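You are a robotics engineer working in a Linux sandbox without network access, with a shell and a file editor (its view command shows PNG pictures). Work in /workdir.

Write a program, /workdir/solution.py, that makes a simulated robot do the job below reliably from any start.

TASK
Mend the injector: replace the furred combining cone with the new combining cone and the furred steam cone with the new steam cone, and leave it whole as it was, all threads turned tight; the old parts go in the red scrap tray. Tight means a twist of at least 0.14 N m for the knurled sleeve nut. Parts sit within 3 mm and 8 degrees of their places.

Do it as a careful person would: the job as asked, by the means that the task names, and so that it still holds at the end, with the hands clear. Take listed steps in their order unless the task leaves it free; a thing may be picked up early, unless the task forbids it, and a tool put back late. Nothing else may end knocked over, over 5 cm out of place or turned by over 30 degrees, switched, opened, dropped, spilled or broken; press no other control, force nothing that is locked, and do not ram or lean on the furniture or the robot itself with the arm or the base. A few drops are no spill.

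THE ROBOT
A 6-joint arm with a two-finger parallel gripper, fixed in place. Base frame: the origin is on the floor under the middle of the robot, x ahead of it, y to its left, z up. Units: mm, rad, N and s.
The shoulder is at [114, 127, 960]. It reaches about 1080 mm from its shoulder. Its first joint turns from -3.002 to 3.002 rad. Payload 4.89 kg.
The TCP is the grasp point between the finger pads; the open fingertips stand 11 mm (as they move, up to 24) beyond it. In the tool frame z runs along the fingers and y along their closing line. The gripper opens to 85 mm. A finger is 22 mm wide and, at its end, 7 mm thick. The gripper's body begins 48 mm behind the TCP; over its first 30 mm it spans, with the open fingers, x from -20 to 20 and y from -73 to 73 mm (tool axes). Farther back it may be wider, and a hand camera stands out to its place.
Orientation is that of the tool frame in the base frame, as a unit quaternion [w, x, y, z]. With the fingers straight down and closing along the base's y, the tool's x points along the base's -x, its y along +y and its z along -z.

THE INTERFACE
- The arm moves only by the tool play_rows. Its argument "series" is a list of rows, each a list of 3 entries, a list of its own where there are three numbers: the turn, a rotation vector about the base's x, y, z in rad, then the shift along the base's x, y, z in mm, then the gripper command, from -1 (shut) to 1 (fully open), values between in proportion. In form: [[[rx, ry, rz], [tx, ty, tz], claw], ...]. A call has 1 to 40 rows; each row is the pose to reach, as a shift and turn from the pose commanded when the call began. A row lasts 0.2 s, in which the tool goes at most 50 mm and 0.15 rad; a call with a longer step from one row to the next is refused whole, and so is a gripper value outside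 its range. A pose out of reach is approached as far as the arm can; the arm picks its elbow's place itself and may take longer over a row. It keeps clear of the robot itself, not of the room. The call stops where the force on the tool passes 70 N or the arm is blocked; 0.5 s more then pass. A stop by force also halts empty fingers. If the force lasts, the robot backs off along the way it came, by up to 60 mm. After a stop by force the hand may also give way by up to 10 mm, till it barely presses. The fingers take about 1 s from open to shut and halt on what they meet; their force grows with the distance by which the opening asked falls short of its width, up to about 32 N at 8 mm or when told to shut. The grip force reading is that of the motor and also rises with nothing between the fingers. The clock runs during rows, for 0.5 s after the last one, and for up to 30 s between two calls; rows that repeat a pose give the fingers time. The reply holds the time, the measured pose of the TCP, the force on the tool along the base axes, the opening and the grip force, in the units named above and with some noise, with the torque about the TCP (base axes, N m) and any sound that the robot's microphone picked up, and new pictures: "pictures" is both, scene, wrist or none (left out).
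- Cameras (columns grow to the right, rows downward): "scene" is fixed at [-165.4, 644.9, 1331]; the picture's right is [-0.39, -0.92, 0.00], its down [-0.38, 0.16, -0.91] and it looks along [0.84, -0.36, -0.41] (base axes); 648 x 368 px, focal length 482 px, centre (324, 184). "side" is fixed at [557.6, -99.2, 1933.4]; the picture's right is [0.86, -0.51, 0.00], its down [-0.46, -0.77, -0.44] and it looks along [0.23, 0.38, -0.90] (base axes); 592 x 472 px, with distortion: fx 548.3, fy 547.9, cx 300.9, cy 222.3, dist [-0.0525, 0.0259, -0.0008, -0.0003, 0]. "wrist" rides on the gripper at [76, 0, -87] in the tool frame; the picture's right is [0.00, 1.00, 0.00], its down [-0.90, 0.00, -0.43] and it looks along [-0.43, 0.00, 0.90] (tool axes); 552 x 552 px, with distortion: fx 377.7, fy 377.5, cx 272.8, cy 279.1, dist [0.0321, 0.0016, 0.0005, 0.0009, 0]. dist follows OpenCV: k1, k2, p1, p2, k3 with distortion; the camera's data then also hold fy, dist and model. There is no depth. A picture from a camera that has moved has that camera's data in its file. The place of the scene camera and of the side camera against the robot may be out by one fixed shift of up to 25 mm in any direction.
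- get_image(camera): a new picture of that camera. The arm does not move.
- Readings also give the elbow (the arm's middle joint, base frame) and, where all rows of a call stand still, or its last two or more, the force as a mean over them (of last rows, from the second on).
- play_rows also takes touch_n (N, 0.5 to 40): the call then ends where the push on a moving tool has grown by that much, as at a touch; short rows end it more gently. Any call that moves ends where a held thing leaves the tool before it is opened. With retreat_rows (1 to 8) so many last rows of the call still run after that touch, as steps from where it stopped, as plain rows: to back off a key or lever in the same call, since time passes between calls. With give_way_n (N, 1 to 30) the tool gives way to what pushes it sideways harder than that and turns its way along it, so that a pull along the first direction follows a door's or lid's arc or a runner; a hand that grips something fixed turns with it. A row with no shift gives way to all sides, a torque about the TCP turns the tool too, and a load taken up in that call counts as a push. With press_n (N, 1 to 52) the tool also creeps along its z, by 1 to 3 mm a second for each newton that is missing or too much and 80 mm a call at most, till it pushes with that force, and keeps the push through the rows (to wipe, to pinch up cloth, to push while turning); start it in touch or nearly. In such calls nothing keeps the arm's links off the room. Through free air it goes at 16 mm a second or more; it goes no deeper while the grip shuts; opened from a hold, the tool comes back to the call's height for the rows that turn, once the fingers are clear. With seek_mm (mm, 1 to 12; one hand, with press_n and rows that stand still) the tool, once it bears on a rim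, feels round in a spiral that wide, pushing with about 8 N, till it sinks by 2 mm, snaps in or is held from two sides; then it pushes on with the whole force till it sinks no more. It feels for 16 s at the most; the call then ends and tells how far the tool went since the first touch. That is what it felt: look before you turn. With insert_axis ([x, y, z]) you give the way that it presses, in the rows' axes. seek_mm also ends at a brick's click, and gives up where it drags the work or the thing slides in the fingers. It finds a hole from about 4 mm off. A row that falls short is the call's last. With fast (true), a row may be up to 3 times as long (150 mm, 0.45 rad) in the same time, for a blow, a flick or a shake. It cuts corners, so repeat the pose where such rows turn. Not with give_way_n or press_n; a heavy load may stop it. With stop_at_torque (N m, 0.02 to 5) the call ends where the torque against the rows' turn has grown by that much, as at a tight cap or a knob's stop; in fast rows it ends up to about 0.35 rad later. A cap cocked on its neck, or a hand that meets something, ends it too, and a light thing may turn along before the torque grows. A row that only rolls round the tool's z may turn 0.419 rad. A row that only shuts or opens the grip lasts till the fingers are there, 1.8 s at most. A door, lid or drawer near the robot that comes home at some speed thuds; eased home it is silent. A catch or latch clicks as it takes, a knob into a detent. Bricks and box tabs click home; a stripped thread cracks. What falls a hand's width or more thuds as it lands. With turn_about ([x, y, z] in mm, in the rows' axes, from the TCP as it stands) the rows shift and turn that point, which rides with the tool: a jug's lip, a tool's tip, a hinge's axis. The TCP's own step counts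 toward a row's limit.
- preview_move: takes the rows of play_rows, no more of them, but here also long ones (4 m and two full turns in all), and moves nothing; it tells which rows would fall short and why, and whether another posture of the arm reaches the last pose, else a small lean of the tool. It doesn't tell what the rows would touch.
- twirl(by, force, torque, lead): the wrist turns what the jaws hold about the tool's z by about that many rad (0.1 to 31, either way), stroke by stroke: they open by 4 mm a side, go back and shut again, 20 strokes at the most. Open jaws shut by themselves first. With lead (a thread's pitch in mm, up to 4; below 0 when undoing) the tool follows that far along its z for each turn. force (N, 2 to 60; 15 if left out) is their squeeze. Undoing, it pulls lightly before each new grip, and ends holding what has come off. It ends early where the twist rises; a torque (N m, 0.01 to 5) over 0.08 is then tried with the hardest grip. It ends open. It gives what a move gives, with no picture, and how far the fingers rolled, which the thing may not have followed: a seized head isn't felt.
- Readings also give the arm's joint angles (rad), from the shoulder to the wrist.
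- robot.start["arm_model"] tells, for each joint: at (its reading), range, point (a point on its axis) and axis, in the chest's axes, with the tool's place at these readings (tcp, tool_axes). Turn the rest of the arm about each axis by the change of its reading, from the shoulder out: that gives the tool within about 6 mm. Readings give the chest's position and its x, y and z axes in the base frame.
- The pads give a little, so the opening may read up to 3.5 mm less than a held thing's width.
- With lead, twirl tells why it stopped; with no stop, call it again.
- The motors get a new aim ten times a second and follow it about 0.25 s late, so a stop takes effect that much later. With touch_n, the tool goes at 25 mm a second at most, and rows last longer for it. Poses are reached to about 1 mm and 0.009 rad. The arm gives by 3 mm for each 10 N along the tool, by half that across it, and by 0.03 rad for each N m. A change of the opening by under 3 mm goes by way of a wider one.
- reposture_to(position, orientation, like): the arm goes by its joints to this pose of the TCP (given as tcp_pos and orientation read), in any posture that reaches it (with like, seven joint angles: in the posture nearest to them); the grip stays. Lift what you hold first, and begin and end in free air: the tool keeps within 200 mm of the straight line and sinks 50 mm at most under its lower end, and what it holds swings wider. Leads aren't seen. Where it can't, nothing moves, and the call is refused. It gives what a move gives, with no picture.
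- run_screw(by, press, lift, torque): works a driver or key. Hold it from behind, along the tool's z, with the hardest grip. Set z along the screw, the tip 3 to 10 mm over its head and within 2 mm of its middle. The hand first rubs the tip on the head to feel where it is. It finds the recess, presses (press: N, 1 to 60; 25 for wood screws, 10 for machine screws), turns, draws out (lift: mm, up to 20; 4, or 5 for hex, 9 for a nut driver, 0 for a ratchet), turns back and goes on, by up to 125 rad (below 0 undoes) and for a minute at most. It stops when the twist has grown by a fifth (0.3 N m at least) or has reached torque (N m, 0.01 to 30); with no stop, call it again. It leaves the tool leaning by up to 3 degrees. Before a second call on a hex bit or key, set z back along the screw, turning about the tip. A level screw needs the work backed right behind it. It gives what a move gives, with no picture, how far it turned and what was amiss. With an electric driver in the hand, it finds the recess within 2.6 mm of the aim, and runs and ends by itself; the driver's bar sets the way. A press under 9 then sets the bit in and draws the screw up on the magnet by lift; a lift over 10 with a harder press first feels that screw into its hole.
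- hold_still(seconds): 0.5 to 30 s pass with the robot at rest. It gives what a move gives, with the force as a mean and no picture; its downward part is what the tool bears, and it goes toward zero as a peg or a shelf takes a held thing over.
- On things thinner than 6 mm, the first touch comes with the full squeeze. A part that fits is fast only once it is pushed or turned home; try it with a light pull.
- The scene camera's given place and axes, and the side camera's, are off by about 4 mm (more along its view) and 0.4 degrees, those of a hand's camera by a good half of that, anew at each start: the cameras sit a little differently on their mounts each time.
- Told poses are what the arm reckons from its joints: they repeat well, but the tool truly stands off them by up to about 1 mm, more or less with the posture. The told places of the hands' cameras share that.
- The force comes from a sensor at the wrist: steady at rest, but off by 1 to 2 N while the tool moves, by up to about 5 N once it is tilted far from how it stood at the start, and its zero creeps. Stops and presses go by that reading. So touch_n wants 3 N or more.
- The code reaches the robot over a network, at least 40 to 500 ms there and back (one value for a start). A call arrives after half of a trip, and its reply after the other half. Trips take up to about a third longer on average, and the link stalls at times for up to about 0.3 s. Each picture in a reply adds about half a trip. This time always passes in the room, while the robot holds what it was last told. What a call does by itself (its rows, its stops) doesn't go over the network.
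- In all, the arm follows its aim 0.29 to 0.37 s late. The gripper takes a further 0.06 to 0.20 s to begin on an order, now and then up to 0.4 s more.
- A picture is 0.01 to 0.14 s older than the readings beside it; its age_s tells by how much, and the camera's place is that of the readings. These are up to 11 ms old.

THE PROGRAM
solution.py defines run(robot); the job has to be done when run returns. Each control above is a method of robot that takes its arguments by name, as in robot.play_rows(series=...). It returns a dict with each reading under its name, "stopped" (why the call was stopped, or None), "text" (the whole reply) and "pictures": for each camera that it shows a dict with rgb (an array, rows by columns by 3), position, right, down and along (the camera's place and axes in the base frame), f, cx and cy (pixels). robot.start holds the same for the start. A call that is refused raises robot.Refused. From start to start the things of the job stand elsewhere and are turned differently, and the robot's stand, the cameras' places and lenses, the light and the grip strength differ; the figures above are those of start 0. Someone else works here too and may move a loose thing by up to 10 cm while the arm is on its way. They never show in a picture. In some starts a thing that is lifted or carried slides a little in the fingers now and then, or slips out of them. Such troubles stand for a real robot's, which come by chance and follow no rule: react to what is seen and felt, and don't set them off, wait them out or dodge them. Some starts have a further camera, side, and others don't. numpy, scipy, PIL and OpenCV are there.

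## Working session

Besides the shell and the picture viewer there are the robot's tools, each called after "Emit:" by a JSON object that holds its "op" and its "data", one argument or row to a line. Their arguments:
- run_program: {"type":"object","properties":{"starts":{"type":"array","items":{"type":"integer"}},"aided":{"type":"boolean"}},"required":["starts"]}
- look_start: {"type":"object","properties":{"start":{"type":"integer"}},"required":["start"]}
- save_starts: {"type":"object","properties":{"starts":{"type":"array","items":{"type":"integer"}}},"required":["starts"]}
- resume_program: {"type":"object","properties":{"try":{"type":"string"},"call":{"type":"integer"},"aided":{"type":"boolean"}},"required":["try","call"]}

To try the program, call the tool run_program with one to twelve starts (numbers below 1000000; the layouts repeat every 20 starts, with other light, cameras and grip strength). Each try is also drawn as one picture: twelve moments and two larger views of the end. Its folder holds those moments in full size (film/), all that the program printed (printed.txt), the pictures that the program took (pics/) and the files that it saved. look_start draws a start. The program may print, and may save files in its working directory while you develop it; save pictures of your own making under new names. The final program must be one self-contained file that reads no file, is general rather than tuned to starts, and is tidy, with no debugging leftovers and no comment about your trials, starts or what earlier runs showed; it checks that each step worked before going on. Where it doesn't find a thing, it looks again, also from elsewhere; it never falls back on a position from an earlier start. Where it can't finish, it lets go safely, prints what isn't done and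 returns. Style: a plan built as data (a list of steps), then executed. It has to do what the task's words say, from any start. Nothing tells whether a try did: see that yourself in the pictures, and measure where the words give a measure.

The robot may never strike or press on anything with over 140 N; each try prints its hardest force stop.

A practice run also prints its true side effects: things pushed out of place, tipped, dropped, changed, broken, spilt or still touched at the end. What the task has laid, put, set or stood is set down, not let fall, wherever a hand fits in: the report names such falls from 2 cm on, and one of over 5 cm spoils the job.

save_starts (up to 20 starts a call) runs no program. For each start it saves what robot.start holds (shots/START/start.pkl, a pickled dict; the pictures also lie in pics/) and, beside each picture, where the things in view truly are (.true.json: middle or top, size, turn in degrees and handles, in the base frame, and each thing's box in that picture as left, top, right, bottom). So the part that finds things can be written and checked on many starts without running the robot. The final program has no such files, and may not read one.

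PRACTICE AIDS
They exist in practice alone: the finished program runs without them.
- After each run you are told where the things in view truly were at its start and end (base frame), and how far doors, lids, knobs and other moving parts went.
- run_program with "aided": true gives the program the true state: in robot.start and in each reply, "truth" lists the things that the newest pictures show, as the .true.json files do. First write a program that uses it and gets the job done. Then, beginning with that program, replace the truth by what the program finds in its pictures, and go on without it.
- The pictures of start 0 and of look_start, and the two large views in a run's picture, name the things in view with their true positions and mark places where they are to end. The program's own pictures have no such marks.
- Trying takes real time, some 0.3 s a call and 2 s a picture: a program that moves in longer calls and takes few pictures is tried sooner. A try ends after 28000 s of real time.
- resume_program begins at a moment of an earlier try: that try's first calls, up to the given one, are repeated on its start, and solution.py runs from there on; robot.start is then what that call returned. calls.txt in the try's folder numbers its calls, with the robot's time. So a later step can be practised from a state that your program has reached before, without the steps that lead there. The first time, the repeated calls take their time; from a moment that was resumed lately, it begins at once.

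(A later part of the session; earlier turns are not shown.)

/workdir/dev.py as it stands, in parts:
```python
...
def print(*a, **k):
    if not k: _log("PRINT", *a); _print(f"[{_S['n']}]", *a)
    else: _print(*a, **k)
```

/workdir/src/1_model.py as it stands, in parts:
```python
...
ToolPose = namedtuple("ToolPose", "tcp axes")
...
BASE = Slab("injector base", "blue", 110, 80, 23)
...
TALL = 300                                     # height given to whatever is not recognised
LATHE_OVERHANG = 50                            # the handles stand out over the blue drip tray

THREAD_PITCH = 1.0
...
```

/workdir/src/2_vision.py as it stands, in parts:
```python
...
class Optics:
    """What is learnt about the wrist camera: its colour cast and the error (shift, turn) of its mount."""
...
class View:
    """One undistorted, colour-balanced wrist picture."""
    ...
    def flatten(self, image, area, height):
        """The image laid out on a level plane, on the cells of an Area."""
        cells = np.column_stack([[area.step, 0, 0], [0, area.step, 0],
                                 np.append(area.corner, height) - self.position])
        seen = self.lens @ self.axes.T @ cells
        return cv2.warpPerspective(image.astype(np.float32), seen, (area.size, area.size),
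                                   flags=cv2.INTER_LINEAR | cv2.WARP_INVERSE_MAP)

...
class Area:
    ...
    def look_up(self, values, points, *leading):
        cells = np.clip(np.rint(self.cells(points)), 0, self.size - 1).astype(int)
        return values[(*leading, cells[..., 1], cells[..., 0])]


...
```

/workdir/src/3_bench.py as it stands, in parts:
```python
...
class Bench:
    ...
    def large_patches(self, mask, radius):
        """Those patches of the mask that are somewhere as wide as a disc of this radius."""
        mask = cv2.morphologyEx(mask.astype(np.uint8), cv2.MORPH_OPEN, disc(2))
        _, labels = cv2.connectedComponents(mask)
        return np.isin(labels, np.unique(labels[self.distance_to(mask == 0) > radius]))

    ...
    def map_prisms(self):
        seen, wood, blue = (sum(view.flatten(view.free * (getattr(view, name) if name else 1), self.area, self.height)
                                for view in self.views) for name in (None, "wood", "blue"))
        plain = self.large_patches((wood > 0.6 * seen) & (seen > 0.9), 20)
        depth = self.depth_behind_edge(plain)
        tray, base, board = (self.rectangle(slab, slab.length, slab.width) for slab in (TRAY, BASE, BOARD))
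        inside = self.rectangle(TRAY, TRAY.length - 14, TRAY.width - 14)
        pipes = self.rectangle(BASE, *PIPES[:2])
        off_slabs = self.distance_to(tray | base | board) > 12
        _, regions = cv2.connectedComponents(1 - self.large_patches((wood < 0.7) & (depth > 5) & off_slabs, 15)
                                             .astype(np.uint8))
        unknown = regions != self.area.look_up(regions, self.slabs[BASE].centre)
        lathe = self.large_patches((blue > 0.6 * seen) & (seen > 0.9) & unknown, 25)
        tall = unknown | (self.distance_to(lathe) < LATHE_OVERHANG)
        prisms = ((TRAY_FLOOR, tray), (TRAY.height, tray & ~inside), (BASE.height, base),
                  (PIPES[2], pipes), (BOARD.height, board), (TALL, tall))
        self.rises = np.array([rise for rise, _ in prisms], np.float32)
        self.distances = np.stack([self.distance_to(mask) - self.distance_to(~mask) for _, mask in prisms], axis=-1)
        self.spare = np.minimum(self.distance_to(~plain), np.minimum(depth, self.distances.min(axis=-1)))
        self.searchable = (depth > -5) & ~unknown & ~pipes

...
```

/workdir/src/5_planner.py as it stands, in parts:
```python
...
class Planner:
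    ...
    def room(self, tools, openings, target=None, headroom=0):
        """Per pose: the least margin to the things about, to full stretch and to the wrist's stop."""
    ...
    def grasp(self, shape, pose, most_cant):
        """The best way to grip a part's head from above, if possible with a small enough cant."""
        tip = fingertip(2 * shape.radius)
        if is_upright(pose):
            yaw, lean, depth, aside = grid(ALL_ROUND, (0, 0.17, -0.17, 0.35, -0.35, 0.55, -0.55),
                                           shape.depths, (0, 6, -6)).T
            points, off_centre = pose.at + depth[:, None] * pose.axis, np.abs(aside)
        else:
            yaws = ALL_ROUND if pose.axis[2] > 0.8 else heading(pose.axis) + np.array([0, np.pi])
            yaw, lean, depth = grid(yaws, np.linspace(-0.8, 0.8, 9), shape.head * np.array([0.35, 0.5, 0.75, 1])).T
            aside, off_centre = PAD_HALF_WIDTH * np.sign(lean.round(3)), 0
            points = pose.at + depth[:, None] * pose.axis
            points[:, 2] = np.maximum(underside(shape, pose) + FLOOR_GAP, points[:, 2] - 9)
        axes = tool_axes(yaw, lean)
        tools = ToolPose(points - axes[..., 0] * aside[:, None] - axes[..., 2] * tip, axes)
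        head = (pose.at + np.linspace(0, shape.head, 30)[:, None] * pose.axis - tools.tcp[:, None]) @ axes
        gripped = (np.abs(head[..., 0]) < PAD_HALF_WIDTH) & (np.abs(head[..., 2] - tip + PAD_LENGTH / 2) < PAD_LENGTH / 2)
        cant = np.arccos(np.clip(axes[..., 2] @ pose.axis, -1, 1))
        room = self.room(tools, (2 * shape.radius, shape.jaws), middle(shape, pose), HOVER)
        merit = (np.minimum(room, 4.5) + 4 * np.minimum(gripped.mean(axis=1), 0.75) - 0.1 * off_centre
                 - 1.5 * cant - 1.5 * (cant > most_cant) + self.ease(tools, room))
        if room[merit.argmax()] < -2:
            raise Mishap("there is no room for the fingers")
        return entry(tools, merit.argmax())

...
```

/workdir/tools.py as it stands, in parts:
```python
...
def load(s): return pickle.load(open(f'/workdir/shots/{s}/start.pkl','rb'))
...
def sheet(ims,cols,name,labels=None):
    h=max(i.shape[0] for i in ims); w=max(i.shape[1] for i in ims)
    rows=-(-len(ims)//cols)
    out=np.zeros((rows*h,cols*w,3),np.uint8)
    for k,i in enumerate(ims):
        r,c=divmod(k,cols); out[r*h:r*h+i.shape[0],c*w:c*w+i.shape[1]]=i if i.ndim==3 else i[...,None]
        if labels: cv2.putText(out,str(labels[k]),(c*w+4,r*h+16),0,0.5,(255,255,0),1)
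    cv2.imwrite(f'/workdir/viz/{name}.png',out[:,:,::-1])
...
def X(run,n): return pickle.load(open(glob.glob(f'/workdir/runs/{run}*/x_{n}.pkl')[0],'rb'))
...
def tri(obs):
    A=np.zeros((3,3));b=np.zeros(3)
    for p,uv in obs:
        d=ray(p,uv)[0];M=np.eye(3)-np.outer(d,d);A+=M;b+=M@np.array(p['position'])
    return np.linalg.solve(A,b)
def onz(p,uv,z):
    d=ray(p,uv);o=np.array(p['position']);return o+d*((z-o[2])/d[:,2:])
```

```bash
    if isinstance(x, (Job, Planner, Bench, Arm)) or callable(x): return ""
    return str(x)
def _trace(owner, name, enter=False):
    f = owner[name] if isinstance(owner, dict) else getattr(owner, name)
    def g(*a, **k):
        if enter: _log(f"== {name}", _fmt(a))
        t = _tm.process_time(); r = f(*a, **k)
        if not enter: _log(f"   . {name}", _fmt(a), "->", _fmt(r), f"[{_tm.process_time()-t:.1f}s]" if _tm.process_time()-t > 0.5 else "")
        return r
    owner.__setitem__(name, g) if isinstance(owner, dict) else setattr(owner, name, g)
for _n in ("spot_rings", "triangulate", "solve_mount", "fit_part", "fit_hold", "find_bench_height"): _trace(globals(), _n)
for _n in ("grasp", "upright", "placement"): _trace(Planner, _n)
for _n in ("tray_stands_still",): _trace(Bench, _n)
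for _n in ("pick", "survey", "sight_injector", "inspect", "set_down", "bring_onto_injector", "check_seated", "regroup", "let_go"): _trace(Job, _n, True)
for _n in ("feel_top", "last_look"): _trace(Job, _n)
_view_init = View.__init__
def _vi(self, picture, tool, opening, optics):
    _view_init(self, picture, tool, opening, optics); self._n = _S["n"]
    _pk.dump(dict(pic={**picture, "rgb": cv2.imencode(".png", picture["rgb"])[1]}, tool=tuple(tool), opening=opening, mount=optics.mount.copy(), cast=optics.cast, truth=dict(_S["truth"])), open(f"v{self._n}.pkl", "wb"))
View.__init__ = _vi
_adopt = Job.adopt
def _ad(self, bench):
    _adopt(self, bench)
    _log("   . bench", bench.height, {s.name: p and (p.centre[:2].round(1).tolist(), round(float(np.degrees(p.yaw)))) for s, p in bench.slabs.items()}, {k: np.array(v).round(0).tolist() for k, v in bench.spots.items()}, "mount", self.optics.mount * [1, 1, 1, 1e3, 1e3, 1e3], "views", [v._n for v in bench.views])
Job.adopt = _ad
_route = Planner.route
def _rt(self, start, goal, opening):
    p = _route(self, start, goal, opening); r = self.room(p, (opening,))
    if r.min() < 12: _log("   ! route room", r.round(0))
    return p
Planner.route = _rt
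_room = Planner.grasp
def _gr(self, shape, pose, most):
    g = _room(self, shape, pose, most)
    _log("   . room", self.room(ToolPose(g.tcp[None], g.axes[None]), (2 * shape.radius, shape.jaws), middle(shape, pose), HOVER), _fmt(hold_of(g, pose)))
    return g
Planner.grasp = _gr
_cmd = Arm.command
def _c(self, control, **k):
    r = _cmd(self, control, **k); R = self.reading; _S["n"] += 1
    o = {a: b for a, b in k.items() if a not in ("series", "insert_axis")}
    tr = ""
    if R.get("pictures") and R.get("truth"):
        _S["truth"].update({t["name"]: t for t in R["truth"]})
        tr = " ".join(f"[{t['name'].replace(' cone','').replace('knurled sleeve ','').replace('combining','comb')} {t['centre']} t{t['tilt']}]" for t in R["truth"] if t["name"].endswith(("cone", "sleeve nut")) and "centre" in t)
    extra = " ".join(l for l in R["text"].split("\n") if not l.startswith(("chest", "elbow", "joint", "orient", "t:", "tcp", "ft_", "gripper", "grasp", "mean", "stopped", "pictures", "wrist")))[:260]
    _log(f"{_S['n']} t{R['t']:.0f} {control[:4]}{len(k.get('series', ''))} {o or ''} {_fmt(self.tool)} roll{R['joint angles'][-1]:.2f} w{R['gripper_width']} F{R['ft_force']} T{R['ft_torque'][2]}", ("STOP " + r[:70]) if r else "", extra, tr)
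    return r
Arm.command = _c
_co = carry_out
def carry_out(job, step):
    _log("#####", step.text); return _co(job, step)
_print = print
def print(*a, **k):
    if not k: _log("PRINT", *a); _print(f"[{_S['n']}]", *a)
    else: _print(*a, **k)
EOF
cat > build.sh <<'EOF'
#!/bin/bash
cd /workdir; cat src/[1-7]*.py > solution.py
[ "$1" = dev ] && cat dev.py >> solution.py
python3 -c "import ast;ast.parse(open('solution.py').read())" && wc -l solution.py
EOF
chmod +x build.sh; ./build.sh dev
cat > t4.py <<'EOF'
from off import *
for s in (4,9,14,17,25,31):
    run=f'006_start{s}';T=pickle.load(open(f'runs/{run}/truth.pkl','rb'));op=Optics(X(run,'s0')['pic']) if s>20 else O(s)
    nut=np.array(T['knurled sleeve nut']['centre'])+[0,0,21]
    ks=[V(run,f'k{i}',op) for i in range(7)];ks=[v for v in ks if v.shows(nut) and v.mm_per_pixel(nut)<0.65]
    px=[v.pixels(spot_rings(v,SLEEVE,nut,7)[0]) for v in ks];solve_mount(ks,px,nut,0.2)
    vs=[V(run,f's{i}',op) for i in range(6)]
    b=Bench(vs,nut,860.);R=Reach(load(0));P=Planner(R,b,np.array([76,0,-87.]))
    f=lambda x:f"<{x.tcp.round(1)} yaw{np.degrees(heading(x.axes[:,1])-np.pi/2):.0f} tilt{np.degrees(np.arccos(np.clip(-x.axes[2,2],-1,1))):.0f} roll{R.posture(x).roll:.2f}>"
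    print('start',s,len(hand_points(12,20)), 'roll check',R.posture(ks[2].tool).roll, X(run,'k2')['last']['joint angles'][-1])
    for part,pre,nm in ((NEW_COMBINING,'c','new combining cone'),(NEW_STEAM,'m','new steam cone')):
        c=np.array(T[nm]['centre']);cs=[V(run,f'{pre}{i}',op) for i in range(3)]
        po,ov=fit_part(cs,part,c,b.floors(c));sh=part.shape
        t=time.time();va=list(P.vantages(c,0,3));t1=time.time()-t
        loose=list(b.loose);b.forget_loose(middle(sh,po),sh.length/2)
        t=time.time();g=P.grasp(sh,po,MOST_CANT);t2=time.time()-t;h=hold_of(g,po)
        print('  ',nm,round(ov,2),po.axis,f(g),'room',P.room(ToolPose(g.tcp[None],g.axes[None]),(2*sh.radius,sh.jaws),middle(sh,po),HOVER),h.at,round(np.degrees(h.cant)))
        print('       vant',*[f(v) for v in va])
        t=time.time()
        if abs(h.cant)>MOST_CANT: g2=P.placement(sh,h,b.spare_spots(nut-UP*112,16));print('       place',f(g2),held_pose(g2,h))
        else: g2=P.upright(h,nut+UP*(sh.seat-112),sh.jaws);print('       insert',f(g2))
        t3=time.time()-t;t=time.time();p=P.route(R.above(g,HOVER),R.above(g2,HOVER),15);print('       route',len(p.tcp),P.room(p,(15,)).min().round(1),p.tcp[:,2].max().round(),'times',np.array([t1,t2,t3,time.time()-t]))
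        b.loose=loose
    print('   nut',f(P.upright(Hold(np.array([0,0,-7.5]),0.),nut,42,2.4)),f(P.upright(Hold(np.array([0,0,-7.5]),0.),nut,42,-2.4)),f(P.placement(SLEEVE,Hold(np.array([0,0,-7.5]),0.),b.spare_spots(nut-UP*112,16))))
EOF
python3 t4.py
```

```text
/dev/vda        252G  1.9G   80G   3% /
1448 solution.py
start 4 784 roll check 1.3691963971811936 1.368
   new combining cone 0.86 [ 0.  0. -1.] <[773.6 369.  911.5] yaw0 tilt0 roll0.31> room [17.1] [ 0.    0.   13.47] 0
       vant <[767.2 459.  959. ] yaw60 tilt0 roll-0.63> <[722.9 382.2 963.6] yaw60 tilt32 roll-0.75> <[809.5 405.8 963.6] yaw-60 tilt32 roll1.53>
       insert <[652.  513.  965.5] yaw30 tilt0 roll0.02>
       route 13 17.1 1040.0 times [0.09 0.19 0.   0.05]
   new steam cone 0.8 [-0.58  0.82  0.  ] <[836.1 336.  887.9] yaw-55 tilt34 roll1.32> room [-1.5] [-3.92  0.   29.25] 124
       vant <[854.2 379.1 945.6] yaw-30 tilt32 roll0.85> <[723.2 339.3 958.5] yaw-210 tilt17 roll-2.27> <[773.2 425.9 958.5] yaw-210 tilt17 roll-2.19>
       place <[784.4 488.6 887.9] yaw30 tilt34 roll-0.08> Pose(at=array([801.53, 498.5 , 866.  ]), axis=array([-0.87, -0.5 ,  0.  ]))
       route 18 10.5 940.0 times [0.07 0.01 0.19 0.08]
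   nut <[652.  513.  964.5] yaw-45 tilt0 roll1.33> <[652.  513.  964.5] yaw-255 tilt0 roll-1.29> <[772.  493.  894.5] yaw30 tilt0 roll-0.07>
start 9 784 roll check 1.3909640575799838 1.393
   new combining cone 0.88 [ 0.  0. -1.] <[763.6 332.4 913.5] yaw15 tilt0 roll0.01> room [9.] [ 0.    0.   15.47] 0
       vant <[800.5 398.  959. ] yaw60 tilt0 roll-0.71> <[751.2 326.2 963.6] yaw30 tilt32 roll-0.27> <[751.2 339.8 963.6] yaw-30 tilt32 roll0.86>
       insert <[664.  612.  967.5] yaw45 tilt0 roll-0.15>
       route 14 -21.3 1019.0 times [0.09 0.33 0.01 0.11]
   new steam cone 0.86 [ 0.  0. -1.] <[729.  380.1 904.5] yaw-45 tilt0 roll1.13> room [4.78] [ 0.   0.  12.5] 0
       vant <[755. 396. 956.] yaw30 tilt0 roll-0.17> <[775.5 400.4 961.5] yaw-60 tilt17 roll1.48> <[715.4 431.  960.6] yaw0 tilt32 roll0.42>
       insert <[664.  612.  979.5] yaw45 tilt0 roll-0.15>
       route 19 -21.3 1031.0 times [0.18 0.48 0.01 0.13]
   nut <[664.  612.  964.5] yaw0 tilt0 roll0.64> <[664.  612.  964.5] yaw90 tilt0 roll-0.94> <[644.  492.  894.5] yaw30 tilt0 roll0.00>
start 14 784 roll check 1.380047592637771 1.379
   new combining cone 0.75 [-0.95  0.17 -0.26] <[757.1 379.8 888.3] yaw-10 tilt23 roll0.54> room [4.5] [-1.22 -0.   19.76] 98
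       vant <[734.6 426.5 947.5] yaw30 tilt17 roll-0.14> <[750.4 486.2 916.5] yaw-240 tilt17 roll-1.55> <[767.2 430.1 946.6] yaw-30 tilt32 roll0.97>
       place <[688.6 568.3 886.9] yaw-75 tilt8 roll1.93> Pose(at=array([689.62, 564.48, 867.5 ]), axis=array([-0.26,  0.97, -0.  ]))
       route 13 18.6 940.0 times [0.08 0.01 0.22 0.1 ]
   new steam cone 0.85 [ 0.  0. -1.] <[636.6 509.  897.5] yaw0 tilt0 roll0.55> room [5.4] [ 6.  -0.  15.5] 0
       vant <[698.  546.5 946. ] yaw30 tilt0 roll0.02> <[646.2 458.9 950.6] yaw30 tilt32 roll-0.04> <[683.  495.4 950.6] yaw90 tilt32 roll-1.17>
       insert <[570.2 562.2 982.5] yaw45 tilt0 roll-0.13>
       route 13 39.6 1040.0 times [0.1  0.22 0.   0.07]
   nut <[566.  558.  964.5] yaw-30 tilt0 roll1.18> <[566.  558.  964.5] yaw-255 tilt0 roll-1.18> <[686.  578.  894.5] yaw45 tilt0 roll-0.20>
start 17 784 roll check 1.3737323324070208 1.374
   new combining cone 0.89 [ 0.  0. -1.] <[788.3 240.3 901.1] yaw0 tilt10 roll0.15> room [30.] [-1.86  0.   13.62] 10
       vant <[787.2 330.  949. ] yaw60 tilt0 roll-0.79> <[806.2 189.9 953.6] yaw30 tilt32 roll-0.47> <[829.5 276.8 953.6] yaw-60 tilt32 roll1.35>
       insert <[685.4 481.9 965.1] yaw30 tilt10 roll-0.04>
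       route 15 30.0 1040.0 times [0.07 0.18 0.   0.06]
   new steam cone 0.74 [ 0.6 -0.8  0. ] <[761.6 438.1 886. ] yaw-233 tilt0 roll-1.82> room [2.97] [-15.   0.  20.] 90
       vant <[810.  413.7 941. ] yaw30 tilt0 roll-0.18> <[809. 412. 941.] yaw-90 tilt0 roll1.92> <[772.2 391.9 945.6] yaw30 tilt32 roll-0.19>
       place <[687.  367.5 886. ] yaw-60 tilt0 roll1.39> Pose(at=array([694.5 , 354.47, 866.  ]), axis=array([-0.5 ,  0.87,  0.  ]))
       route 32 43.6 990.0 times [0.08 0.01 0.19 0.09]
   nut <[689.  484.  964.5] yaw-45 tilt0 roll1.27> <[689.  484.  964.5] yaw90 tilt0 roll-1.08> <[689.  364.  894.5] yaw60 tilt0 roll-0.71>
start 25 784 roll check 1.378439281872358 1.377
   new combining cone 0.88 [ 0.  0. -1.] <[479.4 558.9 901.5] yaw30 tilt0 roll0.21> room [29.2] [ 0.    0.   13.47] 0
       vant <[474.2 648.  949. ] yaw60 tilt0 roll-0.22> <[526.5 538.6 954.5] yaw60 tilt17 roll-0.40> <[479.  616.3 949. ] yaw-210 tilt0 roll-1.83>
       insert <[588.  581.  965.5] yaw45 tilt0 roll-0.12>
       route 11 39.0 1040.0 times [0.09 0.22 0.   0.04]
   new steam cone 0.84 [ 0.  0. -1.] <[698.6 375.2 900.9] yaw-15 tilt32 roll0.65> room [12.75] [-6.27  0.   14.27] 32
       vant <[661. 446. 956.] yaw90 tilt0 roll-1.11> <[724.2 421.1 960.6] yaw-30 tilt32 roll0.99> <[721.9 452.1 929.3] yaw-240 tilt32 roll-1.49>
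       insert <[578.9 571.9 975.9] yaw45 tilt32 roll-0.13>
       route 19 16.8 1040.0 times [0.05 0.17 0.   0.11]
   nut <[588.  581.  964.5] yaw-30 tilt0 roll1.19> <[588.  581.  964.5] yaw-255 tilt0 roll-1.17> <[708.  581.  894.5] yaw30 tilt0 roll0.05>
start 31 784 roll check 1.3955893653506632 1.396
   new combining cone 0.9 [ 0.  0. -1.] <[666.1 613.3 901.5] yaw0 tilt0 roll0.64> room [5.4] [ 0.    0.   13.47] 0
       vant <[617. 538. 949.] yaw-90 tilt0 roll2.16> <[703.5 576.2 953.6] yaw60 tilt32 roll-0.48> <[684.9 544.  936.8] yaw-120 tilt17 roll2.62>
       insert <[598.  667.  965.5] yaw45 tilt0 roll-0.05>
       route 17 7.8 1100.0 times [0.07 0.17 0.   0.05]
   new steam cone 0.85 [ 0.  0. -1.] <[611.5 500.6 897.5] yaw30 tilt0 roll0.03> room [9.] [ 0.   0.  15.5] 0
       vant <[613. 575. 946.] yaw90 tilt0 roll-0.93> <[601.2 493.2 950.6] yaw30 tilt32 roll0.03> <[601.2 506.8 950.6] yaw-30 tilt32 roll1.21>
       insert <[598.  667.  982.5] yaw45 tilt0 roll-0.05>
       route 11 1.3 1034.0 times [0.08 0.19 0.   0.06]
   nut <[598.  667.  964.5] yaw-30 tilt0 roll1.26> <[598.  667.  964.5] yaw-255 tilt0 roll-1.10> <[538.  587.  894.5] yaw15 tilt0 roll0.45>
```

```bash
cd /workdir && python3 -c "
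from tools import *
ims=[];lab=[]
for i in (2,3,4,5):
    p=X('006_start9',f's{i}')['pic'];ims.append(cv2.resize(p['rgb'][300:552,40:512],None,fx=2,fy=2,interpolation=cv2.INTER_CUBIC));lab.append(i)
sheet(ims,2,'s',lab)
"
```

```text
(no output)
```

View /workdir/viz/s.png

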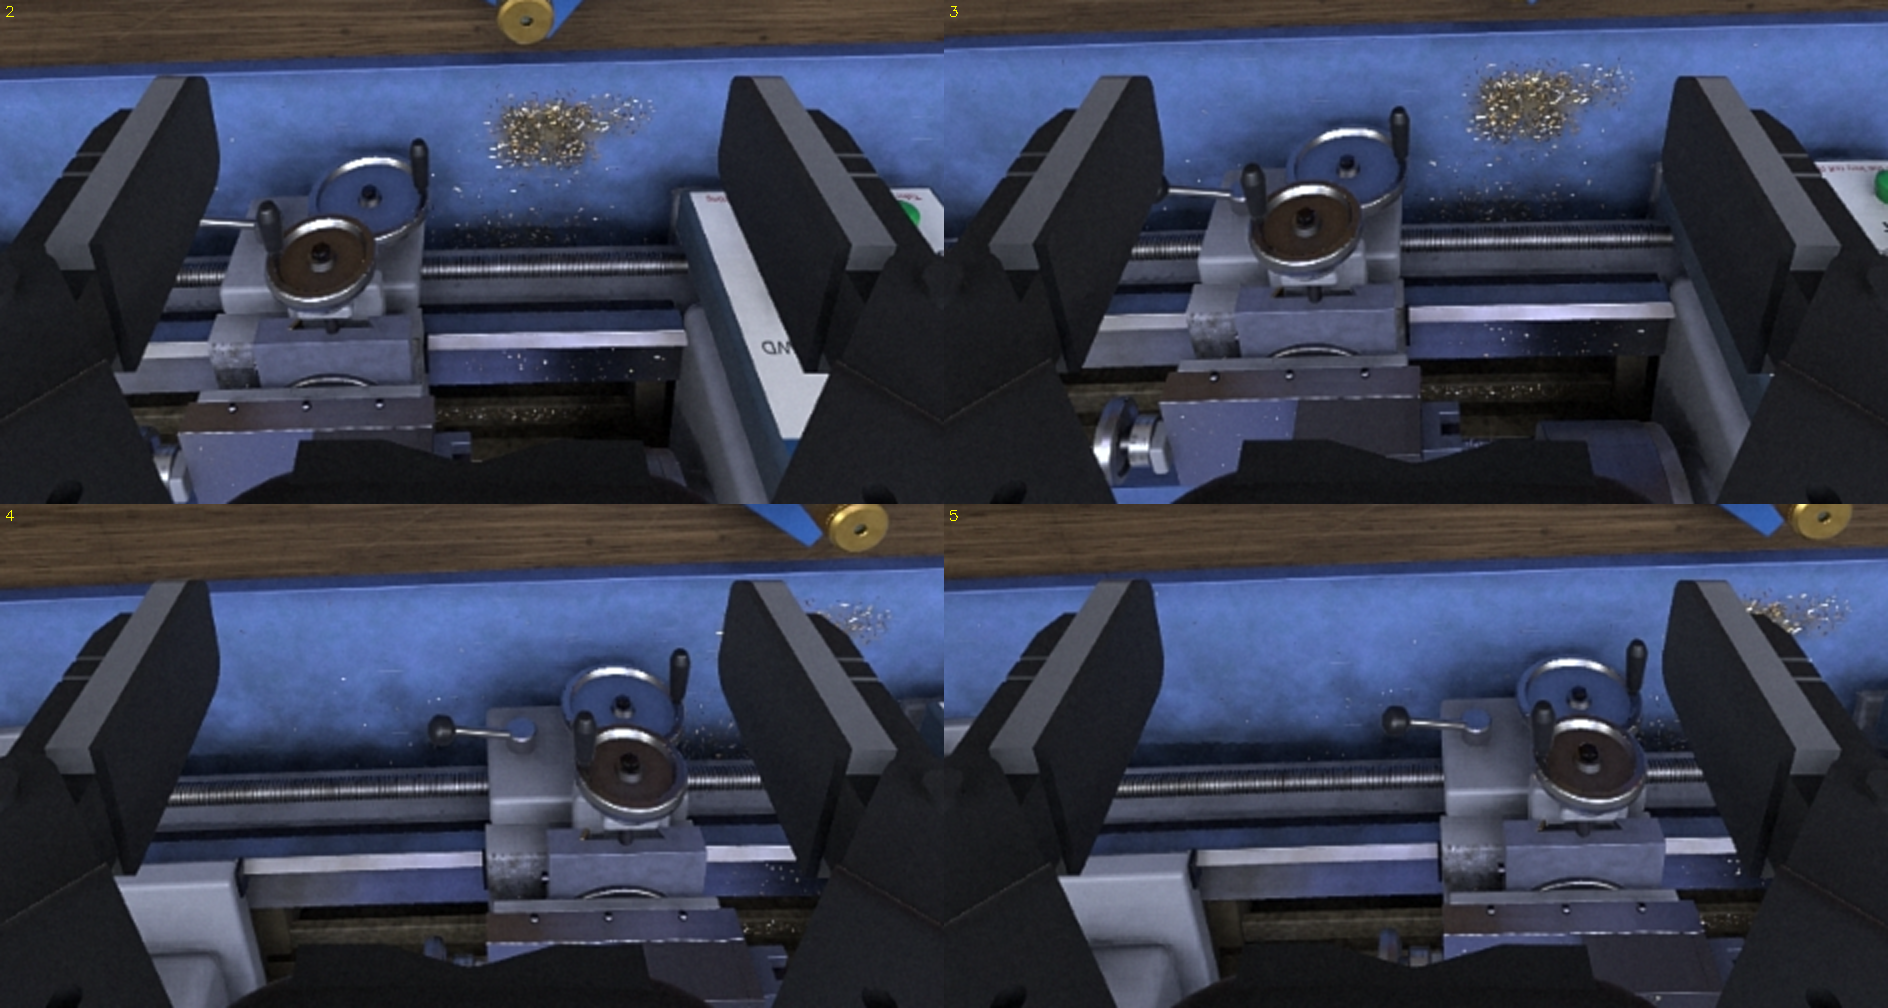

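```bash
cd /workdir && python3 -c "
from tools import *
P={i:X('006_start9',f's{i}')['pic'] for i in (2,3,4,5)}
o={2:(0,0),3:(944,0),4:(0,504),5:(944,504)}
def px(i,u,v): return ((u-o[i][0])/2+40,(v-o[i][1])/2+300)
n=np.array([1,1,0])/2**.5
for nm,obs in (('h1',{2:(419,143),3:(1399,110),4:(680,652),5:(1637,644)}),('h2',{2:(267,205),3:(1253,168),4:(584,715),5:(1542,705)}),('ball',{4:(441,730),5:(1395,720),3:(1158,188)})):
    p=tri([(P[i],px(i,*uv)) for i,uv in obs.items()]);print(nm,p.round(),(p@n).round())
e=onz(P[4],px(4,400,570),870)[0];print('edge',e.round(),(e@n).round(),'nut',np.array([664,612,0])@n)
"
```

```text
h1 [795. 654. 911.] 1025.0
h2 [826. 583. 990.] 996.0
ball [933. 577. 924.] 1068.0
edge [889. 501. 870.] 983.0 nut 902.2682527940345
```

```bash
cd /workdir && python3 - <<'EOF'
s=open('src/3_bench.py').read()
old=s[s.index('        seen, wood, blue = '):s.index('        plain = ')]
s=s.replace(old,'''        seen = sum(view.flatten(view.free, self.area, self.height) for view in self.views)
        wood = sum(view.flatten(view.free * view.wood, self.area, self.height) for view in self.views)
''')
old=s[s.index('        _, regions = cv2'):s.index('        prisms = (')]
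s=s.replace(old,'''        strange = self.large_patches((wood < 0.7) & (depth > 5) & off_slabs, 15)
        _, regions = cv2.connectedComponents((~strange).astype(np.uint8))
        tall = regions != self.area.look_up(regions, self.slabs[BASE].centre)
''')
s=s.replace("& ~unknown & ~pipes","& ~tall & ~pipes")
open('src/3_bench.py','w').write(s)
s=open('src/1_model.py').read()
s=s.replace("LATHE_OVERHANG = 50                            # the handles stand out over the blue drip tray\n","")
open('src/1_model.py','w').write(s)
s=open('src/5_planner.py').read()
s=s.replace("- 1.5 * cant - 1.5 * (cant > most_cant)","- 1.5 * cant - 0.5 * (cant > 0.05) - 1.5 * (cant > most_cant)")
s=s.replace("if room[merit.argmax()] < -2:","if room[merit.argmax()] < -6:")
open('src/5_planner.py','w').write(s)
EOF
./build.sh dev
```

```text
1445 solution.py
```

Emit:
{"op": "run_program", "data": {
  "starts": [0,9,4,17],
  "aided": true
}}

```text
start 0: the program ran to its end; ended at 53 s after 31 calls; force stops 0; side effects: none; picture: runs/008_start0/film.png
truly, at the start (base frame, mm): injector body middle [649.0, 509.0, 899.0], turned -5.0 degrees; new combining cone middle [688.0, 314.0, 874.0], turned 82.0 degrees; new steam cone middle [748.0, 408.0, 881.0], turned -176.0 degrees; knurled sleeve nut middle [649.0, 509.0, 951.0], turned -5.0 degrees; red scrap tray top [528.0, 674.0, 864.0], turned 166.0 degrees
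truly, at the end (base frame, mm): injector body middle [649.0, 509.0, 899.0], turned -5.0 degrees; new combining cone middle [688.0, 314.0, 874.0], turned 82.0 degrees; new steam cone middle [748.0, 408.0, 881.0], turned -176.0 degrees; knurled sleeve nut middle [649.0, 509.0, 951.0], turned -5.0 degrees; red scrap tray top [528.0, 674.0, 864.0], turned 166.0 degrees
[6] find the injector and map the bench: the arm fell short of its goal
[11] find the injector and map the bench: the arm fell short of its goal
[16] find the injector and map the bench: the arm fell short of its goal
[21] find the injector and map the bench: the arm fell short of its goal
[26] find the injector and map the bench: the arm fell short of its goal
[31] find the injector and map the bench: the arm fell short of its goal
[31] Not done: find the injector and map the bench; calibrate the wrist camera; find the new combining cone; find the new steam cone; unscrew the sleeve nut and stand it aside; put the furred steam cone in the scrap tray; put the furred combining cone in the scrap tray; fit the new combining cone; fit the new steam cone; screw the sleeve nut on tight; take the hand clear

start 9: the program ran to its end; ended at 56 s after 31 calls; force stops 0; side effects: none; picture: runs/008_start9/film.png
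truly, at the start (base frame, mm): injector body middle [664.0, 612.0, 899.0], turned -82.0 degrees; new combining cone middle [763.0, 333.0, 884.0], turned 110.0 degrees; new steam cone middle [729.0, 381.0, 881.0], turned -46.0 degrees; knurled sleeve nut middle [664.0, 612.0, 951.0], turned -82.0 degrees; red scrap tray top [490.0, 530.0, 864.0], turned 135.0 degrees; red scrap tray middle [490.0, 530.0, 874.0], turned -45.0 degrees
truly, at the end (base frame, mm): injector body middle [664.0, 612.0, 899.0], turned -82.0 degrees; new combining cone middle [763.0, 333.0, 884.0], turned 110.0 degrees; new steam cone middle [729.0, 381.0, 881.0], turned -46.0 degrees; knurled sleeve nut middle [664.0, 612.0, 951.0], turned -82.0 degrees; red scrap tray top [490.0, 530.0, 864.0], turned 135.0 degrees; red scrap tray middle [490.0, 530.0, 874.0], turned -45.0 degrees
[6] find the injector and map the bench: the arm fell short of its goal
[11] find the injector and map the bench: the arm fell short of its goal
[16] find the injector and map the bench: the arm fell short of its goal
[21] find the injector and map the bench: the arm fell short of its goal
[26] find the injector and map the bench: the arm fell short of its goal
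[31] find the injector and map the bench: the arm fell short of its goal
[31] Not done: find the injector and map the bench; calibrate the wrist camera; find the new combining cone; find the new steam cone; unscrew the sleeve nut and stand it aside; put the furred steam cone in the scrap tray; put the furred combining cone in the scrap tray; fit the new combining cone; fit the new steam cone; screw the sleeve nut on tight; take the hand clear

start 4: the program ran to its end; ended at 53 s after 31 calls; force stops 0; side effects: none; picture: runs/008_start4/film.png
truly, at the start (base frame, mm): injector body middle [652.0, 513.0, 899.0], turned -36.0 degrees; new combining cone middle [773.0, 369.0, 884.0], turned 12.0 degrees; new steam cone middle [841.0, 329.0, 866.0], turned -145.0 degrees; knurled sleeve nut middle [652.0, 513.0, 951.0], turned -36.0 degrees; red scrap tray top [536.0, 645.0, 864.0], turned 126.0 degrees
truly, at the end (base frame, mm): injector body middle [652.0, 513.0, 899.0], turned -36.0 degrees; new combining cone middle [773.0, 369.0, 884.0], turned 12.0 degrees; new steam cone middle [841.0, 329.0, 866.0], turned -145.0 degrees; knurled sleeve nut middle [652.0, 513.0, 951.0], turned -36.0 degrees; red scrap tray top [536.0, 645.0, 864.0], turned 126.0 degrees
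[6] find the injector and map the bench: the arm fell short of its goal
[11] find the injector and map the bench: the arm fell short of its goal
[16] find the injector and map the bench: the arm fell short of its goal
[21] find the injector and map the bench: the arm fell short of its goal
[26] find the injector and map the bench: the arm fell short of its goal
[31] find the injector and map the bench: the arm fell short of its goal
[31] Not done: find the injector and map the bench; calibrate the wrist camera; find the new combining cone; find the new steam cone; unscrew the sleeve nut and stand it aside; put the furred steam cone in the scrap tray; put the furred combining cone in the scrap tray; fit the new combining cone; fit the new steam cone; screw the sleeve nut on tight; take the hand clear

start 17: the program ran to its end; ended at 54 s after 31 calls; force stops 0; side effects: none; picture: runs/008_start17/film.png
truly, at the start (base frame, mm): injector body middle [689.0, 484.0, 899.0], turned -67.0 degrees; new combining cone middle [793.0, 240.0, 874.0], turned 147.0 degrees; new steam cone middle [759.0, 442.0, 866.0], turned 38.0 degrees; knurled sleeve nut middle [689.0, 484.0, 951.0], turned -67.0 degrees; red scrap tray top [561.0, 602.0, 864.0], turned 148.0 degrees; cone board middle [817.0, 363.0, 873.0], turned -46.0 degrees
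truly, at the end (base frame, mm): injector body middle [689.0, 484.0, 899.0], turned -67.0 degrees; new combining cone middle [793.0, 240.0, 874.0], turned 147.0 degrees; new steam cone middle [759.0, 442.0, 866.0], turned 38.0 degrees; knurled sleeve nut middle [689.0, 484.0, 951.0], turned -67.0 degrees; red scrap tray top [561.0, 602.0, 864.0], turned 148.0 degrees; red scrap tray middle [561.0, 602.0, 874.0], turned -32.0 degrees
[6] find the injector and map the bench: the arm fell short of its goal
[11] find the injector and map the bench: the arm fell short of its goal
[16] find the injector and map the bench: the arm fell short of its goal
[21] find the injector and map the bench: the arm fell short of its goal
[26] find the injector and map the bench: the arm fell short of its goal
[31] find the injector and map the bench: the arm fell short of its goal
[31] Not done: find the injector and map the bench; calibrate the wrist camera; find the new combining cone; find the new steam cone; unscrew the sleeve nut and stand it aside; put the furred steam cone in the scrap tray; put the furred combining cone in the scrap tray; fit the new combining cone; fit the new steam cone; screw the sleeve nut on tight; take the hand clear
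```

```bash
cd /workdir && head -12 runs/008_start0/log.txt; head -12 runs/008_start9/log.txt
```

```text
##### find the injector and map the bench
1 t2 play1  <[ 540.4  -60.3 1185.2] yaw0 tilt0> roll-0.41 w0.0 F[0.3, -0.1, 0.0] T0.01   
2 t4 play8  <[ 436.3  145.2 1184.8] yaw18 tilt23> roll-0.36 w0.0 F[2.5, 1.1, 0.6] T-0.04   
3 t5 play1 {'pictures': 'wrist'} <[ 436.4  145.  1184.8] yaw18 tilt23> roll-0.36 w0.0 F[2.4, 1.3, 0.6] T-0.06   [new comb [688.0, 314.0, 874.0] t0] [new steam [748.0, 408.0, 881.0] t0] [nut [649.0, 509.0, 951.0] t0]
4 t7 play6  <[ 359.9  286.2 1185.5] yaw38 tilt23> roll-0.29 w0.0 F[2.0, 1.0, -0.3] T0.01   
5 t8 play1 {'pictures': 'wrist'} <[ 360.   286.2 1185.6] yaw38 tilt23> roll-0.29 w0.0 F[1.7, 1.0, -0.2] T0.01   [new comb [688.0, 314.0, 874.0] t0] [new steam [748.0, 408.0, 881.0] t0] [nut [649.0, 509.0, 951.0] t0]
   . find_bench_height ((v3, v5), <<run_path>.Area object at 0x7fe09aa5d400>, [1005.2  998.2  991.2  984.2  977.2  970.2  963.2  956.2  949.2  942.2  935.2  928.2  921.2  914.2  907.2  900.2  893.2  886.2  879.2  872.2  865.2  858.2  851.2  844.2  837.2  830.2  823.2  816.2  809.2  802.2  795.2
  788.2  781.2  774.2  767.2  760.2  753.2  746.2  739.2  732.2  725.2  718.2  711.2  704.2  697.2  690.2  683.2  676.2  669.2]) -> None [1.0s]
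6 t11 play6  <[ 301.8  337.1 1184.9] yaw48 tilt22> roll-0.26 w0.0 F[1.7, 1.9, -0.5] T0.0  out of reach, approached as far as the arm can: row 3 (row 3: the arm would meet the robot's body; short by 19.0 mm and 0.035 rad) 
PRINT find the injector and map the bench: the arm fell short of its goal
== regroup ()
7 t13 play8  <[ 437.4  144.9 1185.7] yaw18 tilt23> roll-0.36 w0.0 F[2.3, 1.1, 0.0] T-0.04   
##### find the injector and map the bench
1 t2 play1  <[ 239.5  503.5 1171.4] yaw0 tilt0> roll0.98 w0.0 F[-0.2, 0.3, 0.3] T0.01   
2 t5 play11  <[ 405.2  217.3 1171.7] yaw28 tilt23> roll-0.32 w0.0 F[-1.7, 1.5, 1.2] T-0.14   
3 t6 play1 {'pictures': 'wrist'} <[ 405.2  217.4 1171.7] yaw28 tilt23> roll-0.32 w0.0 F[-1.3, 1.5, 1.1] T-0.14   [new comb [763.0, 333.0, 884.0] t0] [new steam [729.0, 381.0, 881.0] t0] [nut [664.0, 612.0, 951.0] t0]
4 t8 play6  <[ 306.8  342.6 1171.6] yaw48 tilt23> roll-0.27 w0.0 F[-1.3, 0.8, 1.3] T-0.12   
5 t10 play1 {'pictures': 'wrist'} <[ 306.8  342.5 1171.6] yaw48 tilt23> roll-0.27 w0.0 F[-1.3, 0.8, 1.5] T-0.11   [new comb [763.0, 333.0, 884.0] t0] [new steam [729.0, 381.0, 881.0] t0] [nut [664.0, 612.0, 951.0] t0]
   . find_bench_height ((v3, v5), <<run_path>.Area object at 0x7fa459a3d400>, [991.6 984.6 977.6 970.6 963.6 956.6 949.6 942.6 935.6 928.6 921.6 914.6 907.6 900.6 893.6 886.6 879.6 872.6 865.6 858.6 851.6 844.6 837.6 830.6 823.6 816.6 809.6 802.6 795.6 788.6 781.6 774.6 767.6 760.6 753.6 746.6
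 739.6 732.6 725.6 718.6 711.6 704.6 697.6 690.6 683.6 676.6 669.6 662.6 655.6]) -> 858.600 [1.3s]
6 t12 play6  <[ 306.8  342.5 1171.6] yaw48 tilt23> roll-0.27 w0.0 F[-1.2, 1.1, 1.4] T-0.14  out of reach, approached as far as the arm can: row 1 (row 1: the arm would meet the robot's body; short by 32.0 mm and 0.07 rad) 
PRINT find the injector and map the bench: the arm fell short of its goal
== regroup ()
7 t14 play6  <[ 405.6  216.9 1171.8] yaw28 tilt23> roll-0.33 w0.0 F[-1.3, 1.8, 0.5] T-0.14   
```

View /workdir/runs/008_start0/film.png

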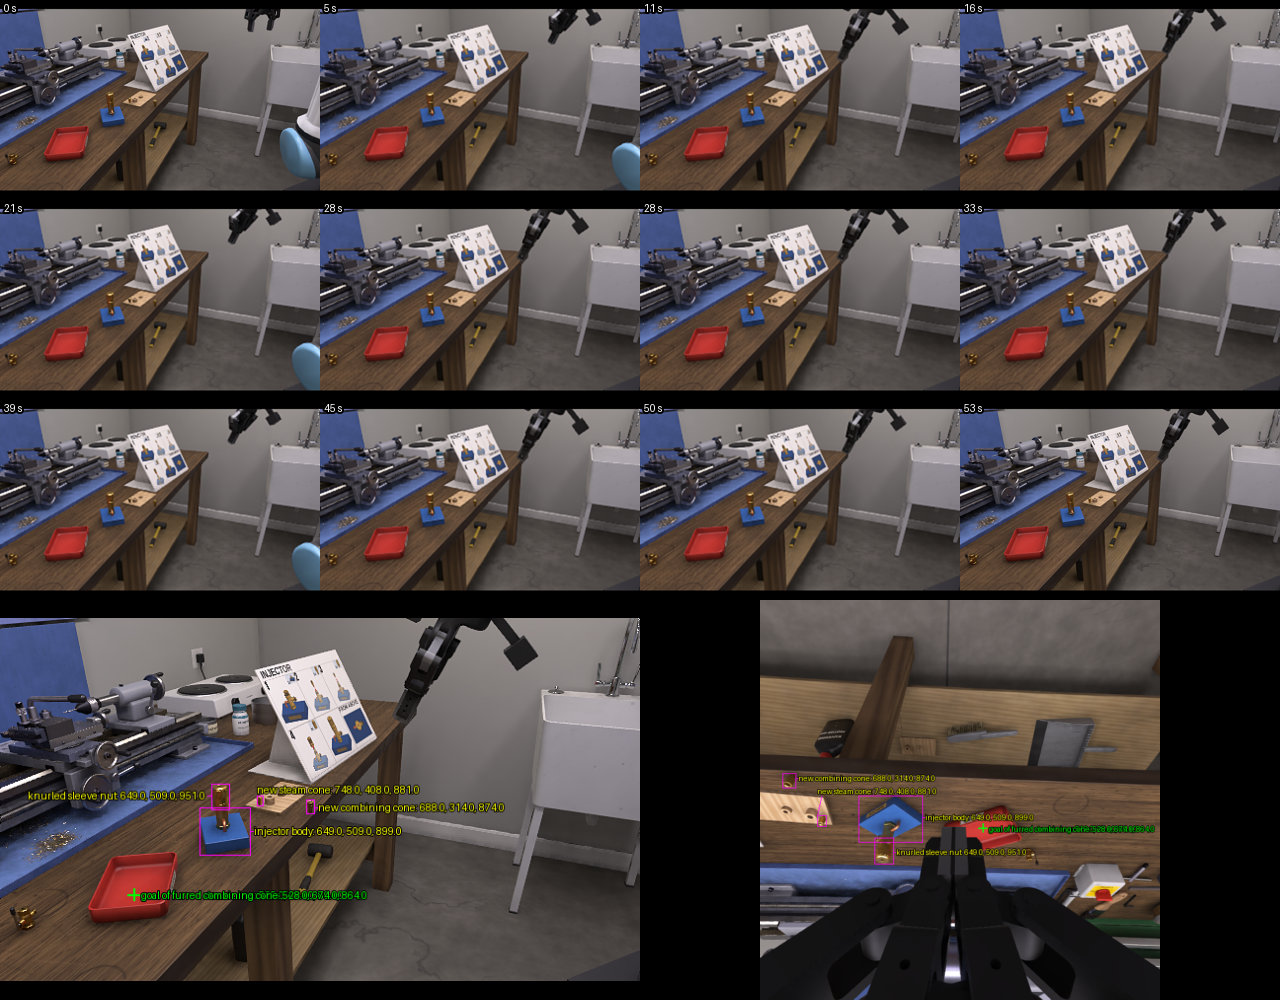

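```bash
cd /workdir && cat >> off.py <<'EOF'
def L(run,n,op=None):
    x=pickle.load(open(glob.glob(f'/workdir/runs/{run}/v{n}.pkl')[0],'rb'));x['pic']['rgb']=cv2.imdecode(x['pic']['rgb'],1)
    if op is None:
        op=Optics.__new__(Optics);op.cast=x['cast'];op.mount=x['mount']
    v=View(x['pic'],ToolPose(*x['tool']),x['opening'],op);v.truth=x['truth'];v.n=n
    v.rgb=cv2.undistort(x['pic']['rgb'],v.lens,np.array(x['pic']['dist'],float));return v
EOF
python3 -c "
from off import *
ims=[]
for s in (0,9,4,17):
    for n in (3,5):
        v=L(f'008_start{s}',n);im=v.rgb.copy();im[v.free<.5]//=2;im[v.red]=(255,0,255);ims.append(im)
sheet(ims,4,'s')
"; grep -h find_bench_h -A1 runs/008_start{4,17}/log.txt | grep -o -- '-> .*' | head
```

```text
-> 838.100 [1.2s]
-> 831.100 [1.1s]
-> 845.100 [1.1s]
-> 838.100 [1.1s]
-> 831.100 [1.2s]
-> 845.100 [1.2s]
-> None [1.0s]
-> None [1.0s]
-> None [1.0s]
-> None [1.0s]
```

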